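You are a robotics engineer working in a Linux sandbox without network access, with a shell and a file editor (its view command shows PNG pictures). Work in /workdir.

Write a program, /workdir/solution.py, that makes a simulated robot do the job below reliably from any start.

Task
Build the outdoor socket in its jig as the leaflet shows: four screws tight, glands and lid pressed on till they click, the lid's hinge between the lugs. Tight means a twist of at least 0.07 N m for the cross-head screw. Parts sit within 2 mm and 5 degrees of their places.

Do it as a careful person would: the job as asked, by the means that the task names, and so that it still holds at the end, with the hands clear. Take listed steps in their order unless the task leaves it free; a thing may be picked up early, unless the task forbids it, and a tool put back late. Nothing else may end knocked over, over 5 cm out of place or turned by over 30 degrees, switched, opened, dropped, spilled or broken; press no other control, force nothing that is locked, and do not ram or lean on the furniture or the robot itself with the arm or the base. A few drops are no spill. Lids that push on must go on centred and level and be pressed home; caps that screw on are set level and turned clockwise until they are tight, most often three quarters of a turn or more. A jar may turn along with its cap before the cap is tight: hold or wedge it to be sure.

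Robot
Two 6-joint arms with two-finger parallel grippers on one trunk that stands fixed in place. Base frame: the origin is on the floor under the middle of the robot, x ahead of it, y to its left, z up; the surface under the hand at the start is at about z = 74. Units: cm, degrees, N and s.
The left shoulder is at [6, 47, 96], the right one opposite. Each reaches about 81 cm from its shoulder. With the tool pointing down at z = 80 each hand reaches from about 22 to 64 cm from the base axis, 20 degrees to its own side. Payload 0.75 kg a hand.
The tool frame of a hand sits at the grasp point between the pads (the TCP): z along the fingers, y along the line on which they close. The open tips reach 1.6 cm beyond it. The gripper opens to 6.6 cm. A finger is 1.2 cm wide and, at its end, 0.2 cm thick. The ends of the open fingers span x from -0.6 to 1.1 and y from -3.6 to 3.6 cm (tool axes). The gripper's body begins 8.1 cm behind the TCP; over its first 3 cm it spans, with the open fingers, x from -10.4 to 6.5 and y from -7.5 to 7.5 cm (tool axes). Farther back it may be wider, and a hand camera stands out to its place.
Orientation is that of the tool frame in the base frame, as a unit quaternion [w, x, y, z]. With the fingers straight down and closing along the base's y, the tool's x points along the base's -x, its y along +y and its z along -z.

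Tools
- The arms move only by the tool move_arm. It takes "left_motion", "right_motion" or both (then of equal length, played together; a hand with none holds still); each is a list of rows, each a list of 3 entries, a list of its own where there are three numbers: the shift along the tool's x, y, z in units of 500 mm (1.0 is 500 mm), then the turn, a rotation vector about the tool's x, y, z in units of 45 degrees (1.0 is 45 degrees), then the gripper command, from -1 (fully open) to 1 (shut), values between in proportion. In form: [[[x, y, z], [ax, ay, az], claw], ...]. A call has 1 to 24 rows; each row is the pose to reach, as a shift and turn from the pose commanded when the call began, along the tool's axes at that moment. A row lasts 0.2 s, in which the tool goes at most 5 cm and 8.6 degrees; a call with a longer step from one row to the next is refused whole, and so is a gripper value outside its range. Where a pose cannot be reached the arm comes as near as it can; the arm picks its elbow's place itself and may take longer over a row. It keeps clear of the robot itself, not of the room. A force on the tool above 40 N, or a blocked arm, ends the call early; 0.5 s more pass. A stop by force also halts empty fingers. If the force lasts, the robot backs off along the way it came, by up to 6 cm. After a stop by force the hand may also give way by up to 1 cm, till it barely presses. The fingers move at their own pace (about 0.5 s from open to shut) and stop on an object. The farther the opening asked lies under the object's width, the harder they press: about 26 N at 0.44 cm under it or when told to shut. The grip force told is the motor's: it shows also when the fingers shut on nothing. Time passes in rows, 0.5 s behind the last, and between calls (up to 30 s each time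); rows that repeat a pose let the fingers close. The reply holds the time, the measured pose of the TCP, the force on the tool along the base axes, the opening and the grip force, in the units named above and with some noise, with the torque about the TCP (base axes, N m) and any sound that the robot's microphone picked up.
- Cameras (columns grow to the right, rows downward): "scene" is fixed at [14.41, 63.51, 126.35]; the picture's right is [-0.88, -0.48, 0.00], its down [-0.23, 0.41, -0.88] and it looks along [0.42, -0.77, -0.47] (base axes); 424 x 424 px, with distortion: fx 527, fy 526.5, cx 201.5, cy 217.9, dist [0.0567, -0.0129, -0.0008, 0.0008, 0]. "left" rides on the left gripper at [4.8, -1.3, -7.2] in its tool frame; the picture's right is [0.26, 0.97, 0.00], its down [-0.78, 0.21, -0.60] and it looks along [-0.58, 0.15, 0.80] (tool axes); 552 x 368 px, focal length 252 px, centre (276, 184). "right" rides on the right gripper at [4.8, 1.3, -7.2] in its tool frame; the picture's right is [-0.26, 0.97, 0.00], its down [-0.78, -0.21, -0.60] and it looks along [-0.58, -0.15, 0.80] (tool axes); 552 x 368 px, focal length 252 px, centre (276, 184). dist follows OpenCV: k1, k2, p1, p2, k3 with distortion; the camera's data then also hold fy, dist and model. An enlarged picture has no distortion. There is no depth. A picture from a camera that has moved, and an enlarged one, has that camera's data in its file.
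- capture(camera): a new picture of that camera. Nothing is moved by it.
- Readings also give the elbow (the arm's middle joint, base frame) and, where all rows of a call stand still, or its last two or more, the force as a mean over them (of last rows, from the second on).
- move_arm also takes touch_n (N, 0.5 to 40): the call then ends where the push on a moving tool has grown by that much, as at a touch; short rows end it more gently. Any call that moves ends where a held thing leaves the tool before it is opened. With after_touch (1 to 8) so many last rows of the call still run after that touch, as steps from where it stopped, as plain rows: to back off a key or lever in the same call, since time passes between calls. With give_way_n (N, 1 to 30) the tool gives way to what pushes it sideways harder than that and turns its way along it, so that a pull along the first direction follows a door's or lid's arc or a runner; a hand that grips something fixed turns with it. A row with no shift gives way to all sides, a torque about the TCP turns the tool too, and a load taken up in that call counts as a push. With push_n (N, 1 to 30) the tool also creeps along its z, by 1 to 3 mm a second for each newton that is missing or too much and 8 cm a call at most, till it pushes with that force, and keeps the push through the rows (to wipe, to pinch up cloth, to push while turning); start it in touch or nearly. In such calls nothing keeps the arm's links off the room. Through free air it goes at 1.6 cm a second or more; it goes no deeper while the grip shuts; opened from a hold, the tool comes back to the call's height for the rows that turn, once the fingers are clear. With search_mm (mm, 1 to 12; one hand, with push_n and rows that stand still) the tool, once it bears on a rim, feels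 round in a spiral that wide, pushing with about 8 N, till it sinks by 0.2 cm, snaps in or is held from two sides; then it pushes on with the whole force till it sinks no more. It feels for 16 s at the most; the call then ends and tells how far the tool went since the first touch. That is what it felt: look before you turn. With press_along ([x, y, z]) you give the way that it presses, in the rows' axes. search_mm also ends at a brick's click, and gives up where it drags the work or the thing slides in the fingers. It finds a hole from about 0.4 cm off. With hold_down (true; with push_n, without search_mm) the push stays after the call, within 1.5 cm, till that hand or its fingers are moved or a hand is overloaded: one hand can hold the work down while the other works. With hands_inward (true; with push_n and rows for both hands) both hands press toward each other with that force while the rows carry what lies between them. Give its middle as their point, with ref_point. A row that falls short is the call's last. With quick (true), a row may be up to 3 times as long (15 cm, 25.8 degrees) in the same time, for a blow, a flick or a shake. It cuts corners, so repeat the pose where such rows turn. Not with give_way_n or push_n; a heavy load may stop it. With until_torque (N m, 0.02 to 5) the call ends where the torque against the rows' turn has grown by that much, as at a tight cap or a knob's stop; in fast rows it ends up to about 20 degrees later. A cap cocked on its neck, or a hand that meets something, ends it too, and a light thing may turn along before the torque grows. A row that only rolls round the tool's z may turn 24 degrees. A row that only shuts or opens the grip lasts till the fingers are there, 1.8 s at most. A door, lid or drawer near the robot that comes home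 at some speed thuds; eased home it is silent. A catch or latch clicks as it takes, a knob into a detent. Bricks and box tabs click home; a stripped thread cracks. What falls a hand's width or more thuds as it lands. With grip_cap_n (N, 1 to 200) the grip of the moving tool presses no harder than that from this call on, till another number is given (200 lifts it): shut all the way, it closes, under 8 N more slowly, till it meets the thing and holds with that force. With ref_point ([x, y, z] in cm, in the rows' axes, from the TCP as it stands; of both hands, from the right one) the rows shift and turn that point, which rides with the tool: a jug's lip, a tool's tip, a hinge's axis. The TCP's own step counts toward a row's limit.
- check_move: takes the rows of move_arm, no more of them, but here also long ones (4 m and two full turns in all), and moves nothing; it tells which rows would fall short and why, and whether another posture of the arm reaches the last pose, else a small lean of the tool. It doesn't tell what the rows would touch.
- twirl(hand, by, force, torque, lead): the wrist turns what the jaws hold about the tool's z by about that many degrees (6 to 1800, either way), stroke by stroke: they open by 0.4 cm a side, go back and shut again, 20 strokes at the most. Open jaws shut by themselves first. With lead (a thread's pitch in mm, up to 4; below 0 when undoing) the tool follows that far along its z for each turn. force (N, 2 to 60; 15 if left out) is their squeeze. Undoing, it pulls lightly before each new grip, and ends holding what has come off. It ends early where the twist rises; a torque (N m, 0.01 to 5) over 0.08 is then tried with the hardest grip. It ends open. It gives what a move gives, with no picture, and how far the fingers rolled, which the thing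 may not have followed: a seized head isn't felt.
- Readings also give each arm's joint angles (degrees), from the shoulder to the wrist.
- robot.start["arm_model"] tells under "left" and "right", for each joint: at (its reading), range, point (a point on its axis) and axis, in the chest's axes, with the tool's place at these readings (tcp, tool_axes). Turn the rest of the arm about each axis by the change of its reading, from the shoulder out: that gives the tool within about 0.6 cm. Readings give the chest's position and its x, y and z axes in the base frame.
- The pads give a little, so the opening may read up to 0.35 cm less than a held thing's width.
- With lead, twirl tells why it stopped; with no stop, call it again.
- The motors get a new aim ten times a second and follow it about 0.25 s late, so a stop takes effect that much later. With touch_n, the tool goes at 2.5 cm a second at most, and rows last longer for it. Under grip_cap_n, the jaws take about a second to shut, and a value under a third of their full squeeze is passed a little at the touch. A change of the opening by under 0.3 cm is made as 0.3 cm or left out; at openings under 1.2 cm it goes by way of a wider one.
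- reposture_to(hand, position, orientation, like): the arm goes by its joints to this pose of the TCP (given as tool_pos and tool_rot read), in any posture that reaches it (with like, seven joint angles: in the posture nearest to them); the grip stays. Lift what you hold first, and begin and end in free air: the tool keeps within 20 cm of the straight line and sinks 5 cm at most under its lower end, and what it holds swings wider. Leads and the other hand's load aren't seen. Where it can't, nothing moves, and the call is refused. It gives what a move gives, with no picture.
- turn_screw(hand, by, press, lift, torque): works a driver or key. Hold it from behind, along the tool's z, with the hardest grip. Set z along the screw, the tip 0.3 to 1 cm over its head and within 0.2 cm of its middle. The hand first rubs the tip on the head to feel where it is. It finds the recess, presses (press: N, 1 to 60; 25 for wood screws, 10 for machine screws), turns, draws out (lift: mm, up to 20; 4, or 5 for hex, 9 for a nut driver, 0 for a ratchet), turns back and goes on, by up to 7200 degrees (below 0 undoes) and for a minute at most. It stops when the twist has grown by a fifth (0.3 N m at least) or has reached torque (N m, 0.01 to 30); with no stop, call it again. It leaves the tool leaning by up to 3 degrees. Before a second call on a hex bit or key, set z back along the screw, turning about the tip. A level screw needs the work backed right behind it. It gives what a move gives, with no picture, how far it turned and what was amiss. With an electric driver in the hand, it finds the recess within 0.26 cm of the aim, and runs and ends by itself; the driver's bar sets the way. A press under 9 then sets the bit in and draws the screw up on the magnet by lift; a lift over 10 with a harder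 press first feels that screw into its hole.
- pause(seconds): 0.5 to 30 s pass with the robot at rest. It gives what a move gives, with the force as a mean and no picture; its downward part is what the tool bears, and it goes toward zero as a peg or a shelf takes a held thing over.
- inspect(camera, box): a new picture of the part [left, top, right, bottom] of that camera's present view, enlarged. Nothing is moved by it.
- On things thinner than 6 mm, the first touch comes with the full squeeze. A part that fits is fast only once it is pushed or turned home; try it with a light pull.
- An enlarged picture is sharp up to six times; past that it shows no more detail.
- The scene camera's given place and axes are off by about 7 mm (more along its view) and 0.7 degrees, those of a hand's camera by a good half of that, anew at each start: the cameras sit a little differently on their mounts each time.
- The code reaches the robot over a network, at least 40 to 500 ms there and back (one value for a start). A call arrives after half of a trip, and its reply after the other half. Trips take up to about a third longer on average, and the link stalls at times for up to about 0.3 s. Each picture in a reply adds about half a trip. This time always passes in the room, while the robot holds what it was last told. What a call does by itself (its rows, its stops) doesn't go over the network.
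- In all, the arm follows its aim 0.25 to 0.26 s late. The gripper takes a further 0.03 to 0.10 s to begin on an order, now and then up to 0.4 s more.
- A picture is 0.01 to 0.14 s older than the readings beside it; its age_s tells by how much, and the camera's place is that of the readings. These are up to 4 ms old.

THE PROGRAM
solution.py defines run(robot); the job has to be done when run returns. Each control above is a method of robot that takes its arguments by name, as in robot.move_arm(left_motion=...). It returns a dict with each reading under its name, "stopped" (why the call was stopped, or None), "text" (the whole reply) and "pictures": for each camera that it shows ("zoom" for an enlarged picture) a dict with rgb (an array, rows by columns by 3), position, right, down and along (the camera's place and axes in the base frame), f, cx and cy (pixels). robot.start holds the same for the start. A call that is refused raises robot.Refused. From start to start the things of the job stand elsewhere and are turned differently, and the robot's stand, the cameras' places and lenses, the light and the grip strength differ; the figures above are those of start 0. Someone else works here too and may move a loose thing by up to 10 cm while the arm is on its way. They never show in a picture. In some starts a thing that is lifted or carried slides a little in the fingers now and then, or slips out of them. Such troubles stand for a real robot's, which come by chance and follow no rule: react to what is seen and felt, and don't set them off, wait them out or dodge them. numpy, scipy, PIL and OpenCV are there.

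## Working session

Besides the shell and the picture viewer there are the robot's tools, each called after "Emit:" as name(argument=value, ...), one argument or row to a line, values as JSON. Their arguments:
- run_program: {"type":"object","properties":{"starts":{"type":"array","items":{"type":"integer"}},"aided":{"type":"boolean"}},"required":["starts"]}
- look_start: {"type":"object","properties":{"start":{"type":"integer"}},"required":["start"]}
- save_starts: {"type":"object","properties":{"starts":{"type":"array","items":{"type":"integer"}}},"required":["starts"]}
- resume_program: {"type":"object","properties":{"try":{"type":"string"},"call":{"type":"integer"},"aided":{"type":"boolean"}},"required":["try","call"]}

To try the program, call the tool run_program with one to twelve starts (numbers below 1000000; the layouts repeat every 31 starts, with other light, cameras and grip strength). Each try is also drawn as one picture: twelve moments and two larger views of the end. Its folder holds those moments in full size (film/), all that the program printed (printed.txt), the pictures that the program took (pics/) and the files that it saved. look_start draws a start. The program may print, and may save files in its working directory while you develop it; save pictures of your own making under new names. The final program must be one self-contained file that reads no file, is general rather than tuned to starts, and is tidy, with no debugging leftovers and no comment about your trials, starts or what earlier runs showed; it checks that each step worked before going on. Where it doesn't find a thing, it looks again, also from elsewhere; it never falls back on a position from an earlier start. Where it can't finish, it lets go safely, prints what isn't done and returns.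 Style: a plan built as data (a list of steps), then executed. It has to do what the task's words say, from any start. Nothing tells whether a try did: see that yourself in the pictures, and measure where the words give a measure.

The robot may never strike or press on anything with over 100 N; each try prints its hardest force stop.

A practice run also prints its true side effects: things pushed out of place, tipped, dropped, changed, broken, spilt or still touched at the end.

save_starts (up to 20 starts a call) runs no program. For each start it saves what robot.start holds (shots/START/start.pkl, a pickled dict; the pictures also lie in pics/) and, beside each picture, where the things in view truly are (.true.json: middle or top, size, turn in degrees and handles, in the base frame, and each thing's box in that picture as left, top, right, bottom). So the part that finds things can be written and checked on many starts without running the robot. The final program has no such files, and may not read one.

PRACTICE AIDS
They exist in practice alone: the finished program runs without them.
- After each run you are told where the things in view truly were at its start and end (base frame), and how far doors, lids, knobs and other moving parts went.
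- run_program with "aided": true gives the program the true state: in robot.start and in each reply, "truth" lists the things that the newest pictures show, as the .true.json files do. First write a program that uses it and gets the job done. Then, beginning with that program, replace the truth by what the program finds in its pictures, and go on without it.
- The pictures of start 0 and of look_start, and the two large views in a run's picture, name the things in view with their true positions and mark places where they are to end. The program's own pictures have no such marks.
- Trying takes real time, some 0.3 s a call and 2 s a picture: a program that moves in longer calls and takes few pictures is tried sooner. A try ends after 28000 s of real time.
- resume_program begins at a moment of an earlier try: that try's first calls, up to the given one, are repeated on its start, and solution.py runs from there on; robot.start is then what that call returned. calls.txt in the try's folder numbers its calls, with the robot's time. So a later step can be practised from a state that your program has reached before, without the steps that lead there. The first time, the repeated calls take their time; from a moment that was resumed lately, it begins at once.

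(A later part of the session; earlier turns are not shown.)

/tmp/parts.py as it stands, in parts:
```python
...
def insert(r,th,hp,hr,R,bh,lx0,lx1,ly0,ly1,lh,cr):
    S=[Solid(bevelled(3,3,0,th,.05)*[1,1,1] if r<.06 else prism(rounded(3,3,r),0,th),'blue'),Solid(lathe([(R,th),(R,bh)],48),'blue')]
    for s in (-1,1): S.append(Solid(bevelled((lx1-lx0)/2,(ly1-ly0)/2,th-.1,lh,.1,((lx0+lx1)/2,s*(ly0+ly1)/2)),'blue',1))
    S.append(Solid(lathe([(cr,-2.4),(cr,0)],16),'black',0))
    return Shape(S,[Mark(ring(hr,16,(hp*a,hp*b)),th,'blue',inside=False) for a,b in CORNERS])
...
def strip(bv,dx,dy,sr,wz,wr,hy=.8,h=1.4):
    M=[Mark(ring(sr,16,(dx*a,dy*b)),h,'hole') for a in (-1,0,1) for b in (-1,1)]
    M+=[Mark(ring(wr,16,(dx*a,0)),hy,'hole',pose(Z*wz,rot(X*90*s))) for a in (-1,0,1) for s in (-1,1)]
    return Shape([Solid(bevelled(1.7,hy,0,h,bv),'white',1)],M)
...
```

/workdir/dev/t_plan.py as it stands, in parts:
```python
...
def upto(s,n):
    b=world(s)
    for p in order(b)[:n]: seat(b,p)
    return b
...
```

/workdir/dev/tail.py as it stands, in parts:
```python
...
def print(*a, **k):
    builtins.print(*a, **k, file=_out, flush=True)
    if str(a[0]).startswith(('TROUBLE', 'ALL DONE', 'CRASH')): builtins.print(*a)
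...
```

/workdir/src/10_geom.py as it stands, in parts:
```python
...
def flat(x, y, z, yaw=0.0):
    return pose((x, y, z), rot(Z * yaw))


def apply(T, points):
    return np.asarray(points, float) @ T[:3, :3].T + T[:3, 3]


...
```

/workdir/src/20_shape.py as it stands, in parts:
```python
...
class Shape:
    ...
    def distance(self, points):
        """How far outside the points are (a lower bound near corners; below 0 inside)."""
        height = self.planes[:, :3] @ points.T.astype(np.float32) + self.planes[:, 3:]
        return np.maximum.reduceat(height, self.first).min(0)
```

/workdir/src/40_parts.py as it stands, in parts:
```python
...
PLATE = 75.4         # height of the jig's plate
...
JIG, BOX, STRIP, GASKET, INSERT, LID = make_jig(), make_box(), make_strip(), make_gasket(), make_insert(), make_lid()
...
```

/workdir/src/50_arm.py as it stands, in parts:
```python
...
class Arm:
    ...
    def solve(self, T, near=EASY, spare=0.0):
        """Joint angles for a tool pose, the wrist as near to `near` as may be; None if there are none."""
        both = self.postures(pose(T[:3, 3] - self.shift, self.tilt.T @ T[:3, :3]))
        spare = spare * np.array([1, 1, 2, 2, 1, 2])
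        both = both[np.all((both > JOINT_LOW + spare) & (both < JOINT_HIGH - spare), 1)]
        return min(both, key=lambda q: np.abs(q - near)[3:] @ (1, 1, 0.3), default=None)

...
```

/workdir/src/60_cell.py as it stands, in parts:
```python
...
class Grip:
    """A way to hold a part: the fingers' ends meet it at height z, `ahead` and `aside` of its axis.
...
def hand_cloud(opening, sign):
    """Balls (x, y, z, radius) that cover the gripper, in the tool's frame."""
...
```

```bash
cd /workdir && cat dev/tail.py dev/lib.py dev/full.py dev/mk.py dev/t_plan.py dev/v.py dev/moved.py; ls runs | tail -30; du -sh runs; df -h . | tail -1
```

```text
# ================================================================ DEV
import pickle, base64, zlib
np.set_printoptions(suppress=True, linewidth=200, precision=2)
import builtins
_out = open('dev.txt', 'w')
def print(*a, **k):
    builtins.print(*a, **k, file=_out, flush=True)
    if str(a[0]).startswith(('TROUBLE', 'ALL DONE', 'CRASH')): builtins.print(*a)
class Counted:
    def __init__(s, robot, n=0):
        s._r, s.n, s.pics, s.truth, s.clock = robot, n, 0, None, 0
        s.start = robot.start
    def __getattr__(s, k):
        f = getattr(s._r, k)
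        if k == 'Refused': return f
        def g(**a):
            s.n += 1
            r = f(**a)
            if k == 'inspect': s.pics += 1
            s.truth = r.get('truth', s.truth); s.clock = r.get('clock', s.clock)
            if k == 'check_move' and 'short' in r['text']: print('  [%d] CHECK' % s.n, r['text'][:400])
            if 'out of reach' in r['text']: print('  [%d] SHORT' % s.n, [l for l in r['text'].split('\n') if 'out of reach' in l])
            if r.get('stopped'): print('  [%d] STOPPED' % s.n, r['stopped'])
            for l in r['text'].split('\n'):
                if any(w in l.lower() for w in ('sound', 'snap', 'click', 'thud', 'crack', 'heard', 'microphone')): print('  [%d] ' % s.n, l[:200])
            return r
        return g
LOG = []
_match = Eyes.match
def _m(self, arm, pic, thing, guesses, reach, prior):
    fit = _match(self, arm, pic, thing, guesses, reach, prior)
    if pic.f > arm.lens.f * 1.001 or len(guesses) < 4:
        W = arm.T @ arm.camera @ fit.T; g = min(guesses, key=lambda g: norm(rotvec(inv(g) @ W)))
        print('  [%d p%d] %s sees %s %.2f n%d reach %.1f d' % (self.robot.n, self.robot.pics, arm.side[0], thing.name, fit.score, fit.count, reach), (W - g)[:3, 3], rotvec(W @ inv(g)).round(1))
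        names = {id(t.shape): t.name for t in self.things}
        LOG.append(dict(n=self.robot.n, p=self.robot.pics, side=arm.side, name=thing.name, holds=[(h.name, T) for h, T in thing.holds], T=fit.T, score=fit.score, guesses=guesses, reach=reach, prior=prior,
                        others=[(names.get(id(s), round(arm.width, 2)), T) for s, T in self.around(arm, thing, guesses[0])],
                        cam=arm.T @ arm.camera, camera=arm.camera, q=arm.q, truth=self.robot.truth, shift=arm.shift.copy(), tilt=arm.tilt))
    return fit
Eyes.match = _m
def traced(cls, name, show):
    f = getattr(cls, name)
    def g(self, *a, **k):
        r = f(self, *a, **k); print('[%d] %s' % (self.robot.n, name), show(self, r, *a, **k)); return r
    setattr(cls, name, g)
traced(Driving, 'clearing', lambda s, r, p: (p.T[:3, 3], r))
traced(Hands, 'plan', lambda s, r, p, *a: r and (p.name, a, r[0].side, r[1].lean, apply(r[1].T, TIP), 'F' if r[1].flipped else 'n', r[2][:2, 3], round(yaw_of(r[2])), (r[2] @ r[1].T)[:3, 2], r[3]))
traced(Hands, 'pick', lambda s, r, arm, p, g: (r, arm.width, None if not r else untwist(g.T @ arm.grip)))
traced(Arm, 'jaws', lambda s, r, o, *a: (o, s.width))
traced(Arm, 'settle', lambda s, r, T, *a, **k: (s.off(T), rotvec(s.T @ inv(T))))
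SET = []
_follow = Arm.follow
def _f(self, path, learn=0.6, rest=1, **o):
    sag, q0 = self.sag.copy(), self.q
    r = _follow(self, path, learn, rest, **o)
    if learn != 0.6: SET.append(dict(n=self.robot.n, side=self.side, path=path[-5:], q0=q0, q=self.q, sag=sag, way=self.way, off=self.off(self.tool(path[-1])), held=self.held and self.held.name))
    return r
Arm.follow = _f
def dump(b):
    idx = lambda t: None if t is None else b.things.index(t)
    return dict(n=b.robot.n, pics=b.robot.pics, start={k: v for k, v in b.robot.start.items()},
                arms=[{k: (idx(v) if k == 'held' else v) for k, v in a.__dict__.items() if k not in ('robot', 'lens')} for a in b.arms],
                things=[dict({k: v for k, v in t.__dict__.items() if k in ('T', 'fixed', 'height', 'done')}, holds=[(idx(h), T) for h, T in t.holds]) for t in b.things],
                extra=getattr(b, 'extra', None), at_block=getattr(b, 'at_block', None))
def mark(b, name):
    d = dump(b); st = d['start'] = {k: v for k, v in d['start'].items() if k != 'truth'}
    st['pictures'] = {k: {kk: (vv[:1, :1] * 0 if kk == 'rgb' else vv) for kk, vv in v.items()} for k, v in st['pictures'].items()}
    pickle.dump(d, open('at_%s.pkl' % name, 'wb')); print('MARK', name, 'call', b.robot.n, 'clock', b.robot.clock)
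def begin(cls, robot, state):
    if state is None:
        b = cls(Counted(robot)); b.extra = None; return b
    d = pickle.loads(zlib.decompress(base64.b64decode(state)))
    r = Counted(robot, d['n']); r.start = d['start']
    for v in r.start['pictures'].values(): v['rgb'] = np.zeros((368, 552, 3), np.uint8)
    b = cls(r); b.extra = d['extra']; b.at_block = d.get('at_block')
    for a, s in zip(b.arms, d['arms']):
        a.__dict__.update(s); a.held = None if s['held'] is None else b.things[s['held']]
    for t, s in zip(b.things, d['things']):
        t.__dict__.update(s); t.hold([(b.things[i], T) for i, T in s['holds']])
    return b
def tru(b, name):
    for t in b.robot.truth or []:
        if name in t['name']: print('  TRUTH', t['name'], t['centre'], 'yaw', wrap(t.get('yaw', 0) + 90), 'tilt', t.get('tilt'))
def run(robot):
    b = begin(Job, robot, STATE)
    try: experiment(b)
    except Trouble as e: print('TROUBLE', e)
    except Exception:
        import traceback; print('CRASH', traceback.format_exc()[-700:])
    finally:
        pickle.dump(LOG, open('log.pkl', 'wb')); pickle.dump(SET, open('set.pkl', 'wb')); mark(b, 'end'); print(('.' * 99 + '\n') * 0, end='')
def again(f, *a, n=3):
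    for k in range(n):
        try: return f(*a)
        except Slipped as e: print('SLIP', e)
    raise Trouble('slips')
def near_truth(b, name, p):
    c=[t for t in b.robot.truth or [] if name in t['name']]
    if c:
        t=min(c,key=lambda x:norm(np.subtract(x['centre'][:2],p[:2]))); print('  TRUTH', t['name'], t.get('pivot',t['centre']), 'yaw', t.get('yaw',t.get('now')), 'tilt', t.get('tilt'), t.get('foot_top_z','')); return t
import glob,sys
sys.path.insert(0,'/workdir/dev')
from u import save,mont,load,truth
import pickle,json,time
import os
for _f in sorted(glob.glob('/workdir/src/*.py')):
    if os.path.basename(_f)<os.environ.get('UPTO','89'): exec(compile(open(_f).read(),_f,'exec'))
np.set_printoptions(suppress=True,linewidth=200,precision=3)
def picfile(run,i):
    f=glob.glob(f'/workdir/runs/{run:03d}_*/pics/{i:03d}_*.png')[0]
    d=json.load(open(f[:-3]+'json')); d['rgb']=cv2.imread(f)[...,::-1].copy(); return Picture(d)
def draw(pic,items,k=2,crop=True,gain=1.0):
    im=cv2.resize(np.clip(pic.rgb*float(gain),0,255).astype(np.uint8),None,fx=k,fy=k,interpolation=cv2.INTER_CUBIC); us=[]
    for i,(sh,T) in enumerate(items):
        o=Outline(pic,sh,T,[x for j,x in enumerate(items) if j!=i],3.0)
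        if not len(o.P): continue
        u,n,off,w=o.search(pic,T,3); g=(w*np.exp(-.5*(off/1.)**2)).max(1)
        if i==0: us=u
        for p,q,sg in zip(u,g,o.signed):
            c=((0,255,0) if sg else (0,255,255)) if q>.3 else ((255,0,0) if sg else (255,0,255))
            x,y=np.round((p+.5)*k-.5).astype(int); im[max(y,0):y+2,max(x,0):x+2]=c
    if crop and len(us):
        a=np.maximum((us.min(0)-15)*k,0).astype(int); b=((us.max(0)+15)*k).astype(int); im=im[a[1]:b[1],a[0]:b[0]]
    return im
def tune(make,par,free,obs,iters=6,widths=(3,1.5,1),step=0.01,verbose=True,prior=None):
    "obs: list of [pic,T,others]; refines poses and the shape's parameters together"
    for it in range(iters):
        wd=widths[min(it*len(widths)//iters,len(widths)-1)]
        sh=make(**par); H=np.eye(len(free))/0.3**2; b=np.zeros(len(free))
        shp=[make(**{**par,k:par[k]+step}) for k in free]; sc=[]
        from scipy.spatial import cKDTree
        for ob in obs:
            pic=ob[0]; f=refine(pic,sh,ob[1],ob[2],widths=(wd,),prior=prior); ob[1]=T=f.T; sc.append(f.score)
            o=Outline(pic,sh,T,ob[2],2.0); u,n,off,w=o.search(pic,T,int(2.5*wd+2))
            near=w*np.exp(-.5*(off/wd)**2); tot=near.sum(1); r=(near*off).sum(1)/np.maximum(tot,1e-9); W=tot/(tot+.25)
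            J=o.slopes(pic,T,np.zeros(3)); K=[]
            for s2 in shp:
                o2=Outline(pic,s2,T,ob[2],2.0); u2,n2=o2.project(pic,T)
                dd,ii=cKDTree(np.c_[u2,n2*6]).query(np.c_[u,n*6])
                K.append(np.where(dd<2.5,np.sum((u2[ii]-u)*unit(n+n2[ii]),1)/step,0))
            K=np.array(K).T; A=(J.T*W)@J+(np.eye(6)*1e-3 if prior is None else prior); B=(J.T*W)@K; Ai=inv(A)
            H+=(K.T*W)@K-B.T@Ai@B; b+=(K.T*W)@r-B.T@Ai@((J.T*W)@r)
        d=np.linalg.solve(H,b)
        for k,x in zip(free,d): par[k]+=float(np.clip(x,-.15,.15))
    if verbose: print({k:round(v,3) for k,v in par.items()},'\n sd',np.sqrt(np.diag(inv(H))),'\n scores',np.round(sc,2))
    return par
def rectify(pic,T,o,a,b,ra,rb,ppc=40,gain=1.,grid=1.):
    "plane o+a*s+b*t in the frame T (camera frame); s to the right, t upward"
    s=np.arange(ra[0],ra[1],1/ppc); t=np.arange(rb[1],rb[0],-1/ppc); S,Tt=np.meshgrid(s,t)
    u=pic.pixels(apply(T,np.array(o)+S[...,None]*np.array(a)+Tt[...,None]*np.array(b))).astype(np.float32)
    im=np.clip(cv2.remap(pic.rgb,u[...,0],u[...,1],cv2.INTER_CUBIC)*float(gain),0,255).astype(np.uint8)
    for x in np.arange(np.ceil(ra[0]/grid)*grid,ra[1],grid):
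        i=int(round((x-ra[0])*ppc)); im[::4,min(i,im.shape[1]-1)]=(255,0,0) if abs(x)<1e-6 else (0,255,0); cv2.putText(im,f'{x:g}',(i+1,10),0,.35,(255,255,0))
    for y in np.arange(np.ceil(rb[0]/grid)*grid,rb[1],grid):
        j=int(round((rb[1]-y)*ppc)); im[min(j,im.shape[0]-1),::4]=(255,0,0) if abs(y)<1e-6 else (0,255,0); cv2.putText(im,f'{y:g}',(0,j-1),0,.35,(255,255,0))
    return im
def rundir(run): return sorted(glob.glob(f'/workdir/runs/{run}*'),key=len)[0]
def zoom(run,p):
    f=[f for f in sorted(glob.glob(rundir(run)+'/pics/*_zoom.png'),key=lambda f:int(f.split('/')[-1].split('_')[0])) if '/000_' not in f]
    n=pickle.load(open(rundir(run)+'/at_end.pkl','rb')).get('pics') or max(log(run))
    f=f[len(f)-n+p-1]
    d=json.load(open(f[:-3]+'json')); d['rgb']=cv2.imread(f)[...,::-1].copy(); return Picture(d)
SH={'jig':'JIG','stand':'STAND','electric driver':'DRIVER','box':'BOX','insert':'INSERT','lid':'LID','gasket':'GASKET','terminal strip':'STRIP','right gland':'GLAND','left gland':'GLAND','tool block':'BLOCK','gasket rest':'REST'}
def shape_of(n): return make_fingers(n) if not isinstance(n,str) else SCREW if 'screw' in n else globals()[SH[n]]
def log(run): return {e['p']:e for e in pickle.load(open(rundir(run)+'/log.pkl','rb'))}
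def ob(run,p):
    e=log(run)[p]; return [zoom(run,p),e['T'],[(shape_of(n),T) for n,T in e['others']]]
class Rb: pass
def bench(run,markname='end',cls=None):
    d=pickle.load(open(rundir(run)+'/at_%s.pkl'%markname,'rb')); r=Rb(); r.start=d['start']; r.n=0
    for v in r.start['pictures'].values(): v['rgb']=np.zeros((368,552,3),np.uint8)
    b=(cls or Job)(r)
    for a,s in zip(b.arms,d['arms']):
        a.__dict__.update(s); a.held=None if s['held'] is None else b.things[s['held']]
    for t,s in zip(b.things,d['things']):
        t.__dict__.update(s); t.hold([(b.things[i],T) for i,T in s['holds']])
    return b
def stand_at(b,e):
    arm=getattr(b,e['side']); arm.shift,arm.tilt,arm.q,arm.camera=e['shift'].copy(),e['tilt'],e['q'],e['camera']
    T=e['cam']@inv(e['camera']); arm.reading=pose(T[:3,3]-arm.shift,arm.tilt.T@T[:3,:3]); return arm

def look_of(e):
    sh=shape_of(e['name']); H=e.get('holds',[])
    return Shape(sh.solids+[s.moved(T) for n,T in H for s in shape_of(n).solids],sh.marks+[s.moved(T) for n,T in H for s in shape_of(n).marks])
def why(b,part,poses,seated,arms=None,show=25):
    rows=[]
    for arm in arms or b.arms:
      for T in poses:
        for g in part.grips:
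            drop,lift,op=(g.drop,part.lift,g.loose) if seated else (0,3.,g.opening)
            q=arm.solve(T@pose(Z*drop)@g.T,np.array([0,0,0,0,60,0]),spare=2)
            if q is None: continue
            ab=arm.solve(T@pose(Z*lift)@g.T,q,spare=2)
            B=b.balls(arm,q,op,False); gaps={t.name:round(float(b.room(B,[t],False)),2) for t in b.placed(part)}; gaps['table']=round(float(b.room(B,[],False)),2)
            k=min(gaps,key=gaps.get)
            if gaps[k]>=gaps['table']: k='table/back'
            rows.append((min(gaps.values()),arm.side[0],g.lean,'F' if g.flipped else 'n',(T@g.T)[:3,2].round(2),(T@g.T)[:3,1].round(2),k,q.round(0),None if ab is None else round(np.abs(ab-q).max())))
    for r in sorted(rows,key=lambda r:-r[0])[:show]: print(*r)
def experiment(b):
    import time,traceback
    for k,(task,step,*args) in enumerate(PLAN):
        if k<(b.extra or 0): continue
        b.extra=k; mark(b,'s%d'%k); print('STEP',k,task); t0=time.process_time()
        for attempt in range(3):
            try: step(b,*args); break
            except (Trouble,b.robot.Refused) as e: print('TROUBLE in',k,task,':',e)
        else: return
        print('CPU %.0f'%(time.process_time()-t0))
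    print('ALL DONE')
# usage: mk.py experiment.py [RUN_START mark]
import sys,glob,base64,zlib,pickle
s=''.join(open(f).read() for f in sorted(glob.glob('/workdir/src/[1-8]*.py')))+open('/workdir/dev/tail.py').read()+open(sys.argv[1]).read()
st=None
if len(sys.argv)>2:
    f=sorted(glob.glob('/workdir/runs/%s*/at_%s.pkl'%(sys.argv[2],sys.argv[3])),key=len)[0]; raw=open(f,'rb').read(); st=base64.b64encode(zlib.compress(raw)).decode(); print(f,'call',pickle.loads(raw)['n'])
open('/workdir/solution.py','w').write(s+'\nSTATE=%r\n'%st)
compile(open('/workdir/solution.py').read(),'s','exec')
import sys; sys.path.insert(0,'/workdir/dev')
from lib import *
class Rb: pass
N={'stand':'screw stand','electric driver':'electric cross screwdriver','box':'large socket box','insert':'large socket insert','lid':'large socket lid','gasket':'large gasket','terminal strip':'terminal strip'}
J={s:(50.4,-5) for s in range(31)}; J.update({3:(55.4,-10),8:(55.4,-10),9:(50.4,-15),15:(50.4,-15),30:(50.4,-15),11:(50.4,-10),25:(55.4,-5),28:(55.4,-5)})
def world(s):
    rb=Rb(); rb.start=load(s); b=Job(rb); tr={t['name']:t for t in truth(s)}
    b.jig.T=flat(*J[s],PLATE); b.jig.fixed=True
    for t in b.things[1:8]:
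        x=tr[N[t.name]]; t.put(flat(*x["centre"][:2],t.height,x['yaw']+90*(t is not b.strip)))
    return b
def order(b): return (b.box,b.strip,*b.glands,b.gasket,b.insert,*b.screws,b.lid)
def seat(b,p):
    p.T=b.jig.T@p.seat
    for th in b.things: th.hold([h for h in th.holds if th is not p and h[0] is not p])
def upto(s,n):
    b=world(s)
    for p in order(b)[:n]: seat(b,p)
    return b
if __name__=='__main__':
  only=os.environ.get('ONLY','')
  for s in map(int,sys.argv[1:]):
    b=world(s)
    for p in order(b):
        out='%2d %-6s'%(s,p.name[:6] if 'screw' not in p.name else 'scr'+p.name[-1])
        for k in range(4) if any(o in p.name for o in only.split(',')) else ():
            t0=time.time()
            r=b.plan(p)
            if not r:
                out+=' FAIL at %s'%p.T[:2,3].round(0)
                if p.pinches: c=b.clearing(p); out+=' rake to %s %.0fs'%(c.round(0),time.time()-t0); p.T=pose(c,p.T); continue
                break
            arm,g,goal,last=r; out+=' [%.1f]'%b.risk(arm,p,g,p.T,b.placed(p))
            z=(goal@g.T)[:3,2]
            out+=' | %s L%d%s z%.2f d%.1f ->(%.0f %.0f) z%s r%.1f %.0fs'%(arm.side[0],g.lean,('F' if g.flipped else 'n')+'R'*g.rough,apply(g.T,TIP)[2],g.drop,*goal[:2,3],z.round(1),b.risk(arm,p,g,goal,b.placed(p),last),time.time()-t0)
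            p.T=goal
            for th in b.things: th.hold([h for h in th.holds if th is not p and h[0] is not p])
            if last: break
        seat(b,p)
        if len(out)>10: print(out,flush=True)
# usage: v.py RUN ncol scale p.. (suffix r = raw)
import sys; sys.path.insert(0,'/workdir/dev')
from lib import *
run=sys.argv[1]; L=log(run); ims=[]; k=float(sys.argv[3])
for a in sys.argv[4:]:
    p=int(a.rstrip('r')); pic=zoom(run,p)
    if a.endswith('r') or p not in L: im=pic.rgb.copy()
    else:
        o=ob(run,p); sh=look_of(L[p])
        im=pic.rgb.copy(); O=Outline(pic,sh,o[1],o[2],4.0)
        if len(O.P):
            u,n,off,w=O.search(pic,o[1],3); g=(w*np.exp(-.5*(off/1.2)**2)).max(1)
            for q,v,sg in zip(u,g,O.signed):
                x,y=np.round(q).astype(int); im[max(y,0):y+2,max(x,0):x+2]=((0,255,0) if sg else (0,255,255)) if v>.3 else ((255,0,0) if sg else (255,0,255))
    if k!=1: im=cv2.resize(im,None,fx=k,fy=k,interpolation=cv2.INTER_AREA if k<1 else cv2.INTER_CUBIC)
    cv2.putText(im,a,(2,12),0,.45,(255,255,0),1); ims.append(im)
save('/tmp/a.png',mont(ims,int(sys.argv[2])))
import sys; sys.path.insert(0,'/workdir/dev')
from lib import *
L=log(sys.argv[1]); last={}
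for p,e in L.items():
    for t in e['truth'] or []:
        if any(k in t['name'] for k in sys.argv[2:]) and 'shaft' not in t['name']:
            c=np.r_[t['centre'],t.get('yaw',0)/5,(t.get('tilt') or 0)/5]
            if t['name'] not in last or np.abs(c-last[t['name']][0]).max()>.25: print('p%d n%d (last seen n%s)'%(p,e['n'],last.get(t['name'],(0,0))[1]),t['name'],t['centre'],t.get('yaw'),t.get('tilt'))
            else: c=last[t['name']][0]
            last[t['name']]=(c,e['n'])
029_start18
030_start18
031_start18
032_start18
033_start18
034_start18
035_start18
036_start18
037_start18
038_start18
039_start18
040_start18
041_start18
042_start18
043_start18
044_start18
045_start18
046_start18
047_start18
048_start18
049_start1
049_start17
049_start21
049_start26
050_start1
050_start17
050_start21
050_start26
050_start29
050_start3
844M	runs
/dev/vda        252G  2.4G   79G   3% /
```

```bash
cd /workdir && for s in 1 21 26 17 3; do echo == $s; awk '/STEP 3/,/STEP 4/' runs/050_start$s/dev.txt | cut -c1-220 | tail -42; done
```

```text
== 1
  [189 p61] l sees terminal strip 0.97 n237 reach 3.0 d [0.07 0.03 0.07] [ 1.7 -0.4 -0. ]
[189] plan ('terminal strip', (False,), 'right', 15, array([0.7, 0. , 1. ]), 'F', array([50.74, -5.12]), 0, array([ 0.26,  0.  , -0.97]), True)
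[190] jaws (2.8, 2.81)
  [195 p62] r sees terminal strip 0.99 n220 reach 3.2 d [ 0.78 -0.04 -0.53] [-1.8 -3.7  1.1]
  [197 p63] r sees terminal strip 0.90 n486 reach 0.4 d [ 0.13 -0.11  0.11] [ 0.4  0.5 -0.1]
[198] settle (array([-0.09,  0.01, -0.08]), array([-0.12,  0.13,  0.21]))
[200] jaws (0, 1.48)
  [202 p64] r sees terminal strip 0.82 n416 reach 0.3 d [-0.07  0.03  0.18] [ 2.6  3.6 -1. ]
[202] pick (True, 1.48, array([ 0.01,  0.03,  0.26,  0.38, -4.4 , -1.2 ]))
  [207 p65] r sees jig 0.83 n708 reach 2.4 d [-0.42  0.17  0.42] [1.2 3.  0.1]
  [210 p66] r sees terminal strip 0.77 n408 reach 0.2 d [ 0.02 -0.01  0.04] [-0.1 -0.2  0.2]
  [211 p67] r sees jig 0.74 n911 reach 0.4 d [ 0.02 -0.01 -0.02] [ 0. -0. -0.]
  line up [-0.01  0.    2.62] [0.  0.4 0.2]
[214] settle (array([ 0.06,  0.01, -0.11]), array([ 0.25, -0.19,  0.11]))
  [215 p68] r sees terminal strip 0.71 n404 reach 0.2 d [-0.   -0.    0.01] [-0.   0.2  0.2]
  [216 p69] r sees jig 0.74 n941 reach 0.3 d [-0.02 -0.04  0.  ] [ 0. -0.  0.]
  line up [ 0.08  0.05 -0.11] [ 0.2 -0.   0.2]
  [217 p70] r sees terminal strip 0.71 n404 reach 0.2 d [-0. -0.  0.] [-0.  0.  0.]
  [218 p71] r sees jig 0.75 n959 reach 0.1 d [0.01 0.01 0.02] [ 0. -0.  0.]
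  line up [0.07 0.05 2.77] [0.2 0.  0.3]
[220] settle (array([-0.  ,  0.04, -0.04]), array([-0.04, -0.09,  0.12]))
  [221 p72] r sees terminal strip 0.50 n404 reach 0.2 d [ 0. -0.  0.] [ 0.1  0.  -0. ]
  [221 p72] r sees terminal strip 0.50 n395 reach 0.8 d [-0. -0. -0.] [ 0.1 -0.  -0.1]
  [222 p73] r sees jig 0.76 n954 reach 0.2 d [-0.   -0.02 -0.01] [ 0.2 -0.1  0.1]
  line up [ 0.01  0.06 -0.03] [-0.3  0.   0. ]
[223] jaws (1.85, 1.94)
[225] jaws (6.6, 6.61)
  [226 p74] r sees box 0.81 n843 reach 0.4 d [-0.03  0.02 -0.01] [-0.   0.4 -0.3]
  [227 p75] r sees terminal strip 0.94 n389 reach 0.6 d [-0.04  0.22  0.18] [20.4  0.1  0.4]
  misfit terminal strip [-0.04  0.22  0.18 20.4   0.12  0.37]
TROUBLE in 3 lay the terminal strip into its pocket : the terminal strip does not sit right
[227] plan None
[227] plan None
[227] plan None
[227] plan None
TROUBLE in 3 lay the terminal strip into its pocket : there is no room to move the terminal strip to
[227] plan None
[227] plan None
[227] plan None
[227] plan None
TROUBLE in 3 lay the terminal strip into its pocket : there is no room to move the terminal strip to
MARK end call 227 clock 316.9
== 21
  [144 p42] r sees terminal strip 0.93 n504 reach 0.4 d [ 0.07 -0.01  0.07] [0.3 0.1 0.2]
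  [146 p43] r sees terminal strip 0.94 n524 reach 0.2 d [-0.03  0.01 -0.  ] [ 0.1  0.1 -0.1]
[149] settle (array([ 0.07, -0.08,  0.07]), array([-0.42, -0.1 ,  0.07]))
[151] jaws (0, 1.47)
  [153 p44] r sees terminal strip 0.82 n375 reach 0.3 d [-0.01  0.    0.  ] [-0.4 -0.2  0.1]
[153] pick (True, 1.47, array([ 0.03, -0.01, -0.07,  0.  ,  0.06,  0.01]))
  [156 p45] r sees jig 0.82 n677 reach 1.9 d [-0.19 -0.08  0.12] [0.2 1.3 0. ]
  [159 p46] r sees terminal strip 0.95 n377 reach 0.2 d [0.01 0.   0.03] [ 0.1 -0.  -0.1]
  [160 p47] r sees jig 0.79 n875 reach 0.2 d [ 0.02 -0.02 -0.03] [-0.1 -0.1  0. ]
  line up [-0.11  0.19  2.55] [-0.  -0.  -0.1]
[164] settle (array([ 0.11, -0.1 , -0.02]), array([ 0.09, -0.02, -0.06]))
  [165 p48] r sees terminal strip 0.94 n375 reach 0.2 d [-0.  0.  0.] [ 0.1  0.  -0. ]
  [166 p49] r sees jig 0.79 n882 reach 0.3 d [0.01 0.02 0.03] [ 0. -0. -0.]
  line up [ 0.1  -0.11 -0.04] [ 0.2  0.  -0.1]
  [167 p50] r sees terminal strip 0.95 n375 reach 0.2 d [-0.  0.  0.] [ 0.  0. -0.]
  [168 p51] r sees jig 0.78 n898 reach 0.1 d [0.01 0.02 0.02] [ 0. -0.  0.]
  line up [ 0.09 -0.12  2.84] [ 0.2  0.1 -0.1]
[173] settle (array([0.04, 0.01, 0.03]), array([ 0.18, -0.16, -0.14]))
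  [174 p52] r sees terminal strip 0.72 n375 reach 0.2 d [ 0. -0. -0.] [-0.1 -0.2 -0.1]
  [175 p53] r sees jig 0.80 n848 reach 0.3 d [-0.   -0.04 -0.02] [-0.1 -0.1 -0. ]
  line up [0.05 0.06 0.05] [ 0.2 -0.2 -0.2]
[176] settle (array([ 0.01, -0.02,  0.1 ]), array([-0.05,  0.  , -0.01]))
  [177 p54] r sees terminal strip 0.73 n375 reach 0.2 d [-0.    0.   -0.01] [-0.   0.1 -0. ]
  [178 p55] r sees jig 0.84 n870 reach 0.1 d [-0.01  0.02 -0.  ] [-0.   0.1  0.1]
  line up [ 0.01 -0.04  0.09] [-0.   0.  -0.2]
[179] jaws (1.85, 1.89)
[181] jaws (6.6, 6.58)
  [182 p56] r sees box 0.80 n860 reach 0.4 d [-0.05 -0.08 -0.02] [-0.5  0.1 -0.1]
  [183 p57] r sees terminal strip 0.94 n469 reach 0.6 d [-0.   -0.2   0.23] [-20.   -0.2   0.1]
  misfit terminal strip [ 0.    0.2   0.23 20.02  0.22  0.06]
TROUBLE in 3 lay the terminal strip into its pocket : the terminal strip does not sit right
[183] plan None
[183] plan None
[183] plan None
[183] plan None
TROUBLE in 3 lay the terminal strip into its pocket : there is no room to move the terminal strip to
[183] plan None
[183] plan None
[183] plan None
[183] plan None
TROUBLE in 3 lay the terminal strip into its pocket : there is no room to move the terminal strip to
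MARK end call 183 clock 293.8
== 26
  [120 p34] l sees terminal strip 0.98 n237 reach 3.0 d [-0.07  0.1  -0.28] [ 0.4 -0.8 -0.6]
[120] plan ('terminal strip', (False,), 'right', 15, array([0.7, 0. , 1. ]), 'F', array([50.35, -5.21]), 0, array([ 0.26,  0.  , -0.97]), True)
[121] jaws (2.8, 2.8)
  [128 p35] r sees terminal strip 0.98 n263 reach 2.3 d [ 0.36 -1.23 -0.13] [0.3 1.5 0.2]
  [130 p36] r sees terminal strip 0.96 n491 reach 0.4 d [0.06 0.07 0.02] [-0.2 -0.2 -0.1]
  [132 p37] r sees terminal strip 0.94 n513 reach 0.3 d [-0.   -0.    0.01] [0. 0. 0.]
[133] settle (array([0.01, 0.04, 0.04]), array([-0.02,  0.13, -0.13]))
[135] jaws (0, 1.47)
  [137 p38] r sees terminal strip 0.80 n372 reach 0.3 d [-0.   -0.02  0.02] [ 0.2  0.3 -0. ]
[137] pick (True, 1.47, array([-0.05,  0.01, -0.02,  0.04, -0.24,  0.12]))
  [142 p39] r sees jig 0.82 n666 reach 2.4 d [-0.22 -0.32 -0.28] [-1.5  0.5  0.4]
  [145 p40] r sees terminal strip 0.96 n375 reach 0.2 d [ 0.01 -0.    0.03] [-0.2  0.  -0.1]
  [146 p41] r sees jig 0.79 n863 reach 0.2 d [-0.04  0.   -0.04] [ 0.1  0.1 -0. ]
  line up [-0.04  0.1   2.56] [-0.   0.1 -0.3]
[147] settle (array([0.09, 0.01, 0.04]), array([ 0.3 ,  0.04, -0.01]))
  [148 p42] r sees terminal strip 0.95 n374 reach 0.2 d [-0. -0.  0.] [0.  0.1 0. ]
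  [149 p43] r sees jig 0.81 n834 reach 0.3 d [0.05 0.02 0.03] [-0.  -0.1 -0.2]
  line up [ 0.06 -0.    0.02] [0.3 0.2 0.2]
  [150 p44] r sees terminal strip 0.94 n374 reach 0.2 d [-0.  0. -0.] [-0.  0. -0.]
  [151 p45] r sees jig 0.79 n858 reach 0.1 d [0.01 0.02 0.03] [ 0. -0. -0.]
  line up [ 0.05 -0.02  2.89] [0.3 0.3 0.3]
[152] settle (array([-0.03, -0.02,  0.02]), array([-0.02, -0.06,  0.09]))
  [153 p46] r sees terminal strip 0.72 n374 reach 0.2 d [ 0.   -0.   -0.01] [-0.2 -0.2 -0.1]
  [154 p47] r sees jig 0.81 n854 reach 0.3 d [ 0.02 -0.06 -0.04] [-0.1 -0.  -0.2]
  line up [-0.05  0.04  0.06] [-0.1 -0.2  0.1]
[155] jaws (1.85, 1.89)
[157] jaws (6.6, 6.58)
  [158 p48] r sees box 0.81 n819 reach 0.4 d [-0.04  0.04  0.  ] [0.  0.1 0.5]
  [159 p49] r sees terminal strip 0.92 n390 reach 0.6 d [-0.11  0.02  0.23] [-0.4  7.3 -0. ]
  misfit terminal strip [-0.11  0.02  0.23 -0.41  7.34 -0.04]
TROUBLE in 3 lay the terminal strip into its pocket : the terminal strip does not sit right
[159] plan None
[159] plan None
[159] plan None
[159] plan None
TROUBLE in 3 lay the terminal strip into its pocket : there is no room to move the terminal strip to
[159] plan None
[159] plan None
[159] plan None
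[159] plan None
TROUBLE in 3 lay the terminal strip into its pocket : there is no room to move the terminal strip to
MARK end call 159 clock 261.0
== 17
STEP 3 lay the terminal strip into its pocket
[104] plan ('terminal strip', (False,), 'right', 15, array([-0.7,  0. ,  1. ]), 'F', array([50.8 , -5.53]), -180, array([ 0.26, -0.  , -0.97]), True)
[105] jaws (2.8, 2.81)
  [110 p37] r sees terminal strip 0.97 n222 reach 3.3 d [-0.47 -0.3  -0.26] [-0.5 -0.9  1.4]
  [112 p38] r sees terminal strip 0.91 n494 reach 0.4 d [ 0.02 -0.09 -0.06] [-1.   0.1  0.2]
[113] settle (array([ 0.08, -0.06,  0.08]), array([-0.17, -0.2 ,  0.01]))
[115] jaws (0, 1.47)
  [117 p39] r sees terminal strip 0.79 n369 reach 0.3 d [-0.12 -0.19 -0.07] [-2.9  2.7  0.5]
[117] pick (True, 1.47, array([ 0.12, -0.13, -0.15, -3.  , -2.63,  0.43]))
  [122 p40] r sees jig 0.85 n649 reach 2.4 d [-0.2   0.24  0.37] [ 1.5  0.9 -0.1]
  [125 p41] r sees terminal strip 0.66 n381 reach 0.2 d [ 0.17 -0.07  0.23] [-1.7 -5.  -0.6]
  [126 p42] r sees jig 0.82 n779 reach 0.3 d [ 0.04 -0.01 -0.02] [-0.  -0.1  0. ]
  line up [ 0.14 -0.15  2.34] [-1.7 -4.7 -0.7]
[130] settle (array([0.03, 0.  , 0.19]), array([ 0.04, -0.09, -0.08]))
  [131 p43] r sees terminal strip 0.90 n377 reach 0.2 d [ 0.02 -0.03  0.05] [-0.8 -0.5  0.1]
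  [132 p44] r sees jig 0.83 n860 reach 0.5 d [-0.06  0.03  0.01] [0.1 0.1 0.2]
  line up [ 0.1  -0.05  0.24] [-0.8 -0.7 -0.2]
  [133 p45] r sees terminal strip 0.91 n376 reach 0.2 d [ 0.   -0.01  0.  ] [-0.2 -0.1  0. ]
  [134 p46] r sees jig 0.82 n896 reach 0.1 d [-0.    0.01  0.01] [0. 0. 0.]
  line up [ 0.1  -0.06  3.13] [-1.1 -0.7 -0.2]
[140] settle (array([-0.09, -0.09, -0.28]), array([-0.36,  0.2 , -0.08]))
  [141 p47] r sees terminal strip 0.76 n376 reach 0.2 d [ 0. -0.  0.] [-0.2 -0.1  0. ]
  [142 p48] r sees jig 0.76 n808 reach 0.3 d [ 0.    0.   -0.01] [0.1 0.  0.1]
  line up [-0.09 -0.1  -0.26] [-0.7  0.1 -0.2]
[148] settle (array([-0.06,  0.14, -0.02]), array([ 0.2 , -0.08,  0.33]))
  [149 p49] r sees terminal strip 0.72 n375 reach 0.2 d [-0. -0. -0.] [-0.1 -0.   0. ]
  [150 p50] r sees jig 0.75 n833 reach 0.2 d [ 0.02 -0.01  0.01] [-0.  0.  0.]
  line up [-0.07  0.15 -0.03] [ 0.1 -0.1  0.3]
[152] settle (array([ 0.01, -0.02,  0.04]), array([0.25, 0.01, 0.01]))
  [153 p51] r sees terminal strip 0.71 n374 reach 0.2 d [-0. -0. -0.] [-0.1 -0.  -0. ]
  [154 p52] r sees jig 0.78 n864 reach 0.1 d [-0.01 -0.01  0.01] [-0.  -0.1  0. ]
  line up [ 0.02 -0.01  0.03] [ 0.1  0.1 -0.1]
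[155] jaws (1.85, 1.89)
[157] jaws (6.6, 6.58)
  [158 p53] r sees box 0.83 n745 reach 0.4 d [-0.04 -0.02 -0.05] [ 0.1  0.3 -0.3]
  [159 p54] r sees terminal strip 0.94 n311 reach 0.6 d [-0.11  0.06 -0.19] [0.5 1.8 0.4]
  misfit terminal strip [ 0.11 -0.06 -0.19 -0.47 -1.76  0.45]
CPU 4
MARK s4 call 159 clock 244.3
STEP 4 press in the right gland
== 3
STEP 3 lay the terminal strip into its pocket
[65] plan ('terminal strip', (False,), 'right', 15, array([-0.7,  0. ,  1. ]), 'F', array([55.25, -9.65]), -180, array([ 0.26,  0.  , -0.97]), True)
[66] jaws (2.8, 2.79)
  [71 p26] r sees terminal strip 1.00 n232 reach 3.3 d [0.2  0.23 0.02] [-0.5 -1.3 -1.5]
  [73 p27] r sees terminal strip 0.98 n496 reach 0.4 d [-0.   -0.04  0.05] [ 0.5  0.1 -0.2]
[74] settle (array([0.05, 0.04, 0.06]), array([ 0.18, -0.09, -0.07]))
[76] jaws (0, 1.49)
  [78 p28] r sees terminal strip 0.83 n348 reach 0.3 d [-0.01 -0.01  0.01] [0.6 0.2 0.1]
[78] pick (True, 1.49, array([ 0.04, -0.01, -0.04, -0.19,  0.46,  0.19]))
  [83 p29] r sees jig 0.85 n642 reach 2.4 d [-0.19 -0.   -0.07] [0.  1.1 0. ]
  [86 p30] r sees terminal strip 0.89 n356 reach 0.2 d [ 0.   -0.01  0.02] [-0.4  0.1 -0.2]
  [87 p31] r sees jig 0.81 n848 reach 0.2 d [ 0.02  0.01 -0.01] [ 0.  -0.2 -0. ]
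  line up [-0.15  0.01  2.42] [-0.3  0.6 -0.2]
[88] settle (array([ 0.03, -0.05, -0.1 ]), array([-0.28,  0.13,  0.25]))
  [89 p32] r sees terminal strip 0.86 n355 reach 0.2 d [-0. -0.  0.] [-0.1  0.  -0. ]
  [90 p33] r sees jig 0.81 n868 reach 0.3 d [ 0.05 -0.01  0.06] [-0.   0.1 -0.1]
  line up [-0.03 -0.05 -0.15] [-0.4  0.1  0.3]
  [91 p34] r sees terminal strip 0.86 n355 reach 0.2 d [ 0. -0. -0.] [-0. -0. -0.]
  [92 p35] r sees jig 0.81 n875 reach 0.1 d [0.01 0.02 0.03] [ 0. -0. -0.]
  line up [-0.03 -0.07  2.72] [-0.4  0.1  0.3]
[98] settle (array([-0.09,  0.  , -0.04]), array([-0.14,  0.01,  0.13]))
  [99 p36] r sees terminal strip 0.70 n353 reach 0.2 d [-0.    0.   -0.01] [-0.2 -0.2 -0.1]
  [100 p37] r sees jig 0.78 n831 reach 0.2 d [-0.01 -0.02 -0.04] [ 0.  -0.  -0.1]
  line up [-0.08  0.02 -0.02] [-0.4 -0.1  0.1]
[106] settle (array([-0.02,  0.  , -0.05]), array([-0.11, -0.24,  0.03]))
  [107 p38] r sees terminal strip 0.69 n354 reach 0.2 d [ 0. -0.  0.] [-0.  0. -0.]
  [108 p39] r sees jig 0.79 n837 reach 0.1 d [-0.01 -0.01  0.01] [-0.  0.  0.]
  line up [-0.01  0.01 -0.06] [-0.1 -0.3 -0. ]
[109] jaws (1.85, 1.89)
[111] jaws (6.6, 6.6)
  [112 p40] r sees box 0.78 n840 reach 0.4 d [-0.07  0.01 -0.03] [0.  0.2 0.1]
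  [113 p41] r sees terminal strip 0.95 n316 reach 0.6 d [-0.08  0.01 -0.19] [0.6 2.  0.1]
  misfit terminal strip [ 0.08 -0.01 -0.19 -0.58 -2.03  0.12]
CPU 4
MARK s4 call 113 clock 198.5
STEP 4 press in the right gland
```

```bash
cd /workdir && export OMP_NUM_THREADS=1 OPENBLAS_NUM_THREADS=1 && cat > /tmp/t.py <<'E'
import sys; sys.path.insert(0,'/workdir/dev')
from t_plan import *
b=upto(21,1)
for lean in (0,8,11,15,18,22,29):
  for fl in (True,False):
    out='%2d %s'%(lean,'F' if fl else 'n')
    for z in (1.0,1.12):
      for ahead in (0,0.7,1.1,1.3):
        g=Grip(1.6,2.8,z,0,lean,fl,ahead,0,0); r=[]
        for w in (1.5,1.85):
            cloud=apply(g.T,hand_cloud(w,1)[:,:3])
            r.append(next((d for d in np.arange(0,4,.05) if BOX.distance(apply(b.strip.seat,cloud+Z*d)).min()>0.02),9))
        out+=' | %.2f %.2f'%tuple(r)
    for s in (21,3,9,25):
        bb=upto(s,1) if lean==0 and fl else None
    print(out)
for j in [(50.4,-5),(55.4,-10),(50.4,-15),(50.4,-10),(55.4,-5)]:
    out=str(j)
    for lean in (0,4,8,11,15,18,22,29):
        g=Grip(1.6,2.8,1.0,0,lean,True,1.1,0,0)
        q=[b.right.solve(flat(*j,PLATE+.3+h)@g.T) for h in (0,6.5)]
        out+=' | L%d %s'%(lean,[None if x is None else int(x[2]) for x in q])
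    print(out)
E
python3 /tmp/t.py; python3 dev/v.py 050_start21 3 1 54 54r 55r 57 57r 52
```

```text
 0 F | 0.00 0.15 | 0.45 0.45 | 1.35 1.65 | 1.65 1.95 | 0.00 0.05 | 0.35 0.35 | 1.25 1.55 | 1.55 1.85
 0 n | 0.00 0.15 | 1.35 1.65 | 1.65 1.95 | 1.65 1.95 | 0.00 0.05 | 1.25 1.55 | 1.55 1.85 | 1.55 1.85
 8 F | 1.00 1.00 | 0.00 0.45 | 0.00 0.45 | 1.25 1.55 | 0.85 0.85 | 0.00 0.30 | 0.00 0.30 | 1.10 1.40
 8 n | 0.00 0.35 | 0.25 0.55 | 1.20 1.50 | 1.50 1.80 | 0.00 0.25 | 0.10 0.45 | 1.05 1.35 | 1.35 1.70
11 F | 1.35 1.35 | 0.30 0.55 | 0.00 0.55 | 0.00 0.55 | 1.25 1.25 | 0.15 0.45 | 0.00 0.45 | 0.00 0.45
11 n | 0.45 0.45 | 0.00 0.45 | 1.15 1.45 | 1.45 1.75 | 0.30 0.30 | 0.00 0.30 | 1.00 1.35 | 1.35 1.65
15 F | 1.50 1.80 | 0.75 0.75 | 0.20 0.75 | 0.20 0.75 | 1.40 1.65 | 0.60 0.60 | 0.10 0.60 | 0.10 0.60
15 n | 1.15 1.15 | 0.05 0.60 | 0.45 0.60 | 1.10 1.40 | 1.00 1.00 | 0.00 0.45 | 0.30 0.45 | 0.95 1.30
18 F | 1.90 1.90 | 1.10 1.10 | 0.60 0.85 | 0.35 0.85 | 1.75 1.75 | 1.00 1.00 | 0.50 0.75 | 0.25 0.75
18 n | 1.25 1.25 | 0.15 0.70 | 0.15 0.70 | 0.40 0.75 | 1.10 1.10 | 0.05 0.60 | 0.05 0.60 | 0.30 0.60
22 F | 2.05 2.25 | 1.55 1.55 | 1.05 1.05 | 0.85 1.05 | 1.90 2.15 | 1.45 1.45 | 0.95 0.95 | 0.70 0.95
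22 n | 1.65 1.65 | 0.60 0.85 | 0.35 0.85 | 0.35 0.85 | 1.50 1.50 | 0.50 0.75 | 0.25 0.75 | 0.25 0.75
29 F | 2.50 2.50 | 2.10 2.10 | 1.65 1.65 | 1.45 1.45 | 2.40 2.40 | 1.95 1.95 | 1.55 1.55 | 1.35 1.35
29 n | 2.10 2.10 | 1.40 1.40 | 0.95 1.20 | 0.70 1.20 | 2.00 2.00 | 1.30 1.30 | 0.85 1.05 | 0.60 1.05
(50.4, -5) | L0 [None, None] | L4 [None, None] | L8 [21, 14] | L11 [28, 23] | L15 [35, 32] | L18 [39, 36] | L22 [44, 42] | L29 [51, 50]
(55.4, -10) | L0 [None, None] | L4 [None, None] | L8 [16, None] | L11 [25, 20] | L15 [34, 30] | L18 [39, 36] | L22 [44, 42] | L29 [52, 51]
(50.4, -15) | L0 [47, 44] | L4 [53, 50] | L8 [58, 55] | L11 [61, 59] | L15 [65, 63] | L18 [68, 66] | L22 [72, 70] | L29 [77, 76]
(50.4, -10) | L0 [30, 26] | L4 [38, 34] | L8 [44, 41] | L11 [48, 45] | L15 [53, 50] | L18 [56, 54] | L22 [60, 58] | L29 [66, 65]
(55.4, -5) | L0 [None, None] | L4 [None, None] | L8 [None, None] | L11 [None, None] | L15 [None, None] | L18 [None, None] | L22 [22, 17] | L29 [34, 32]
```

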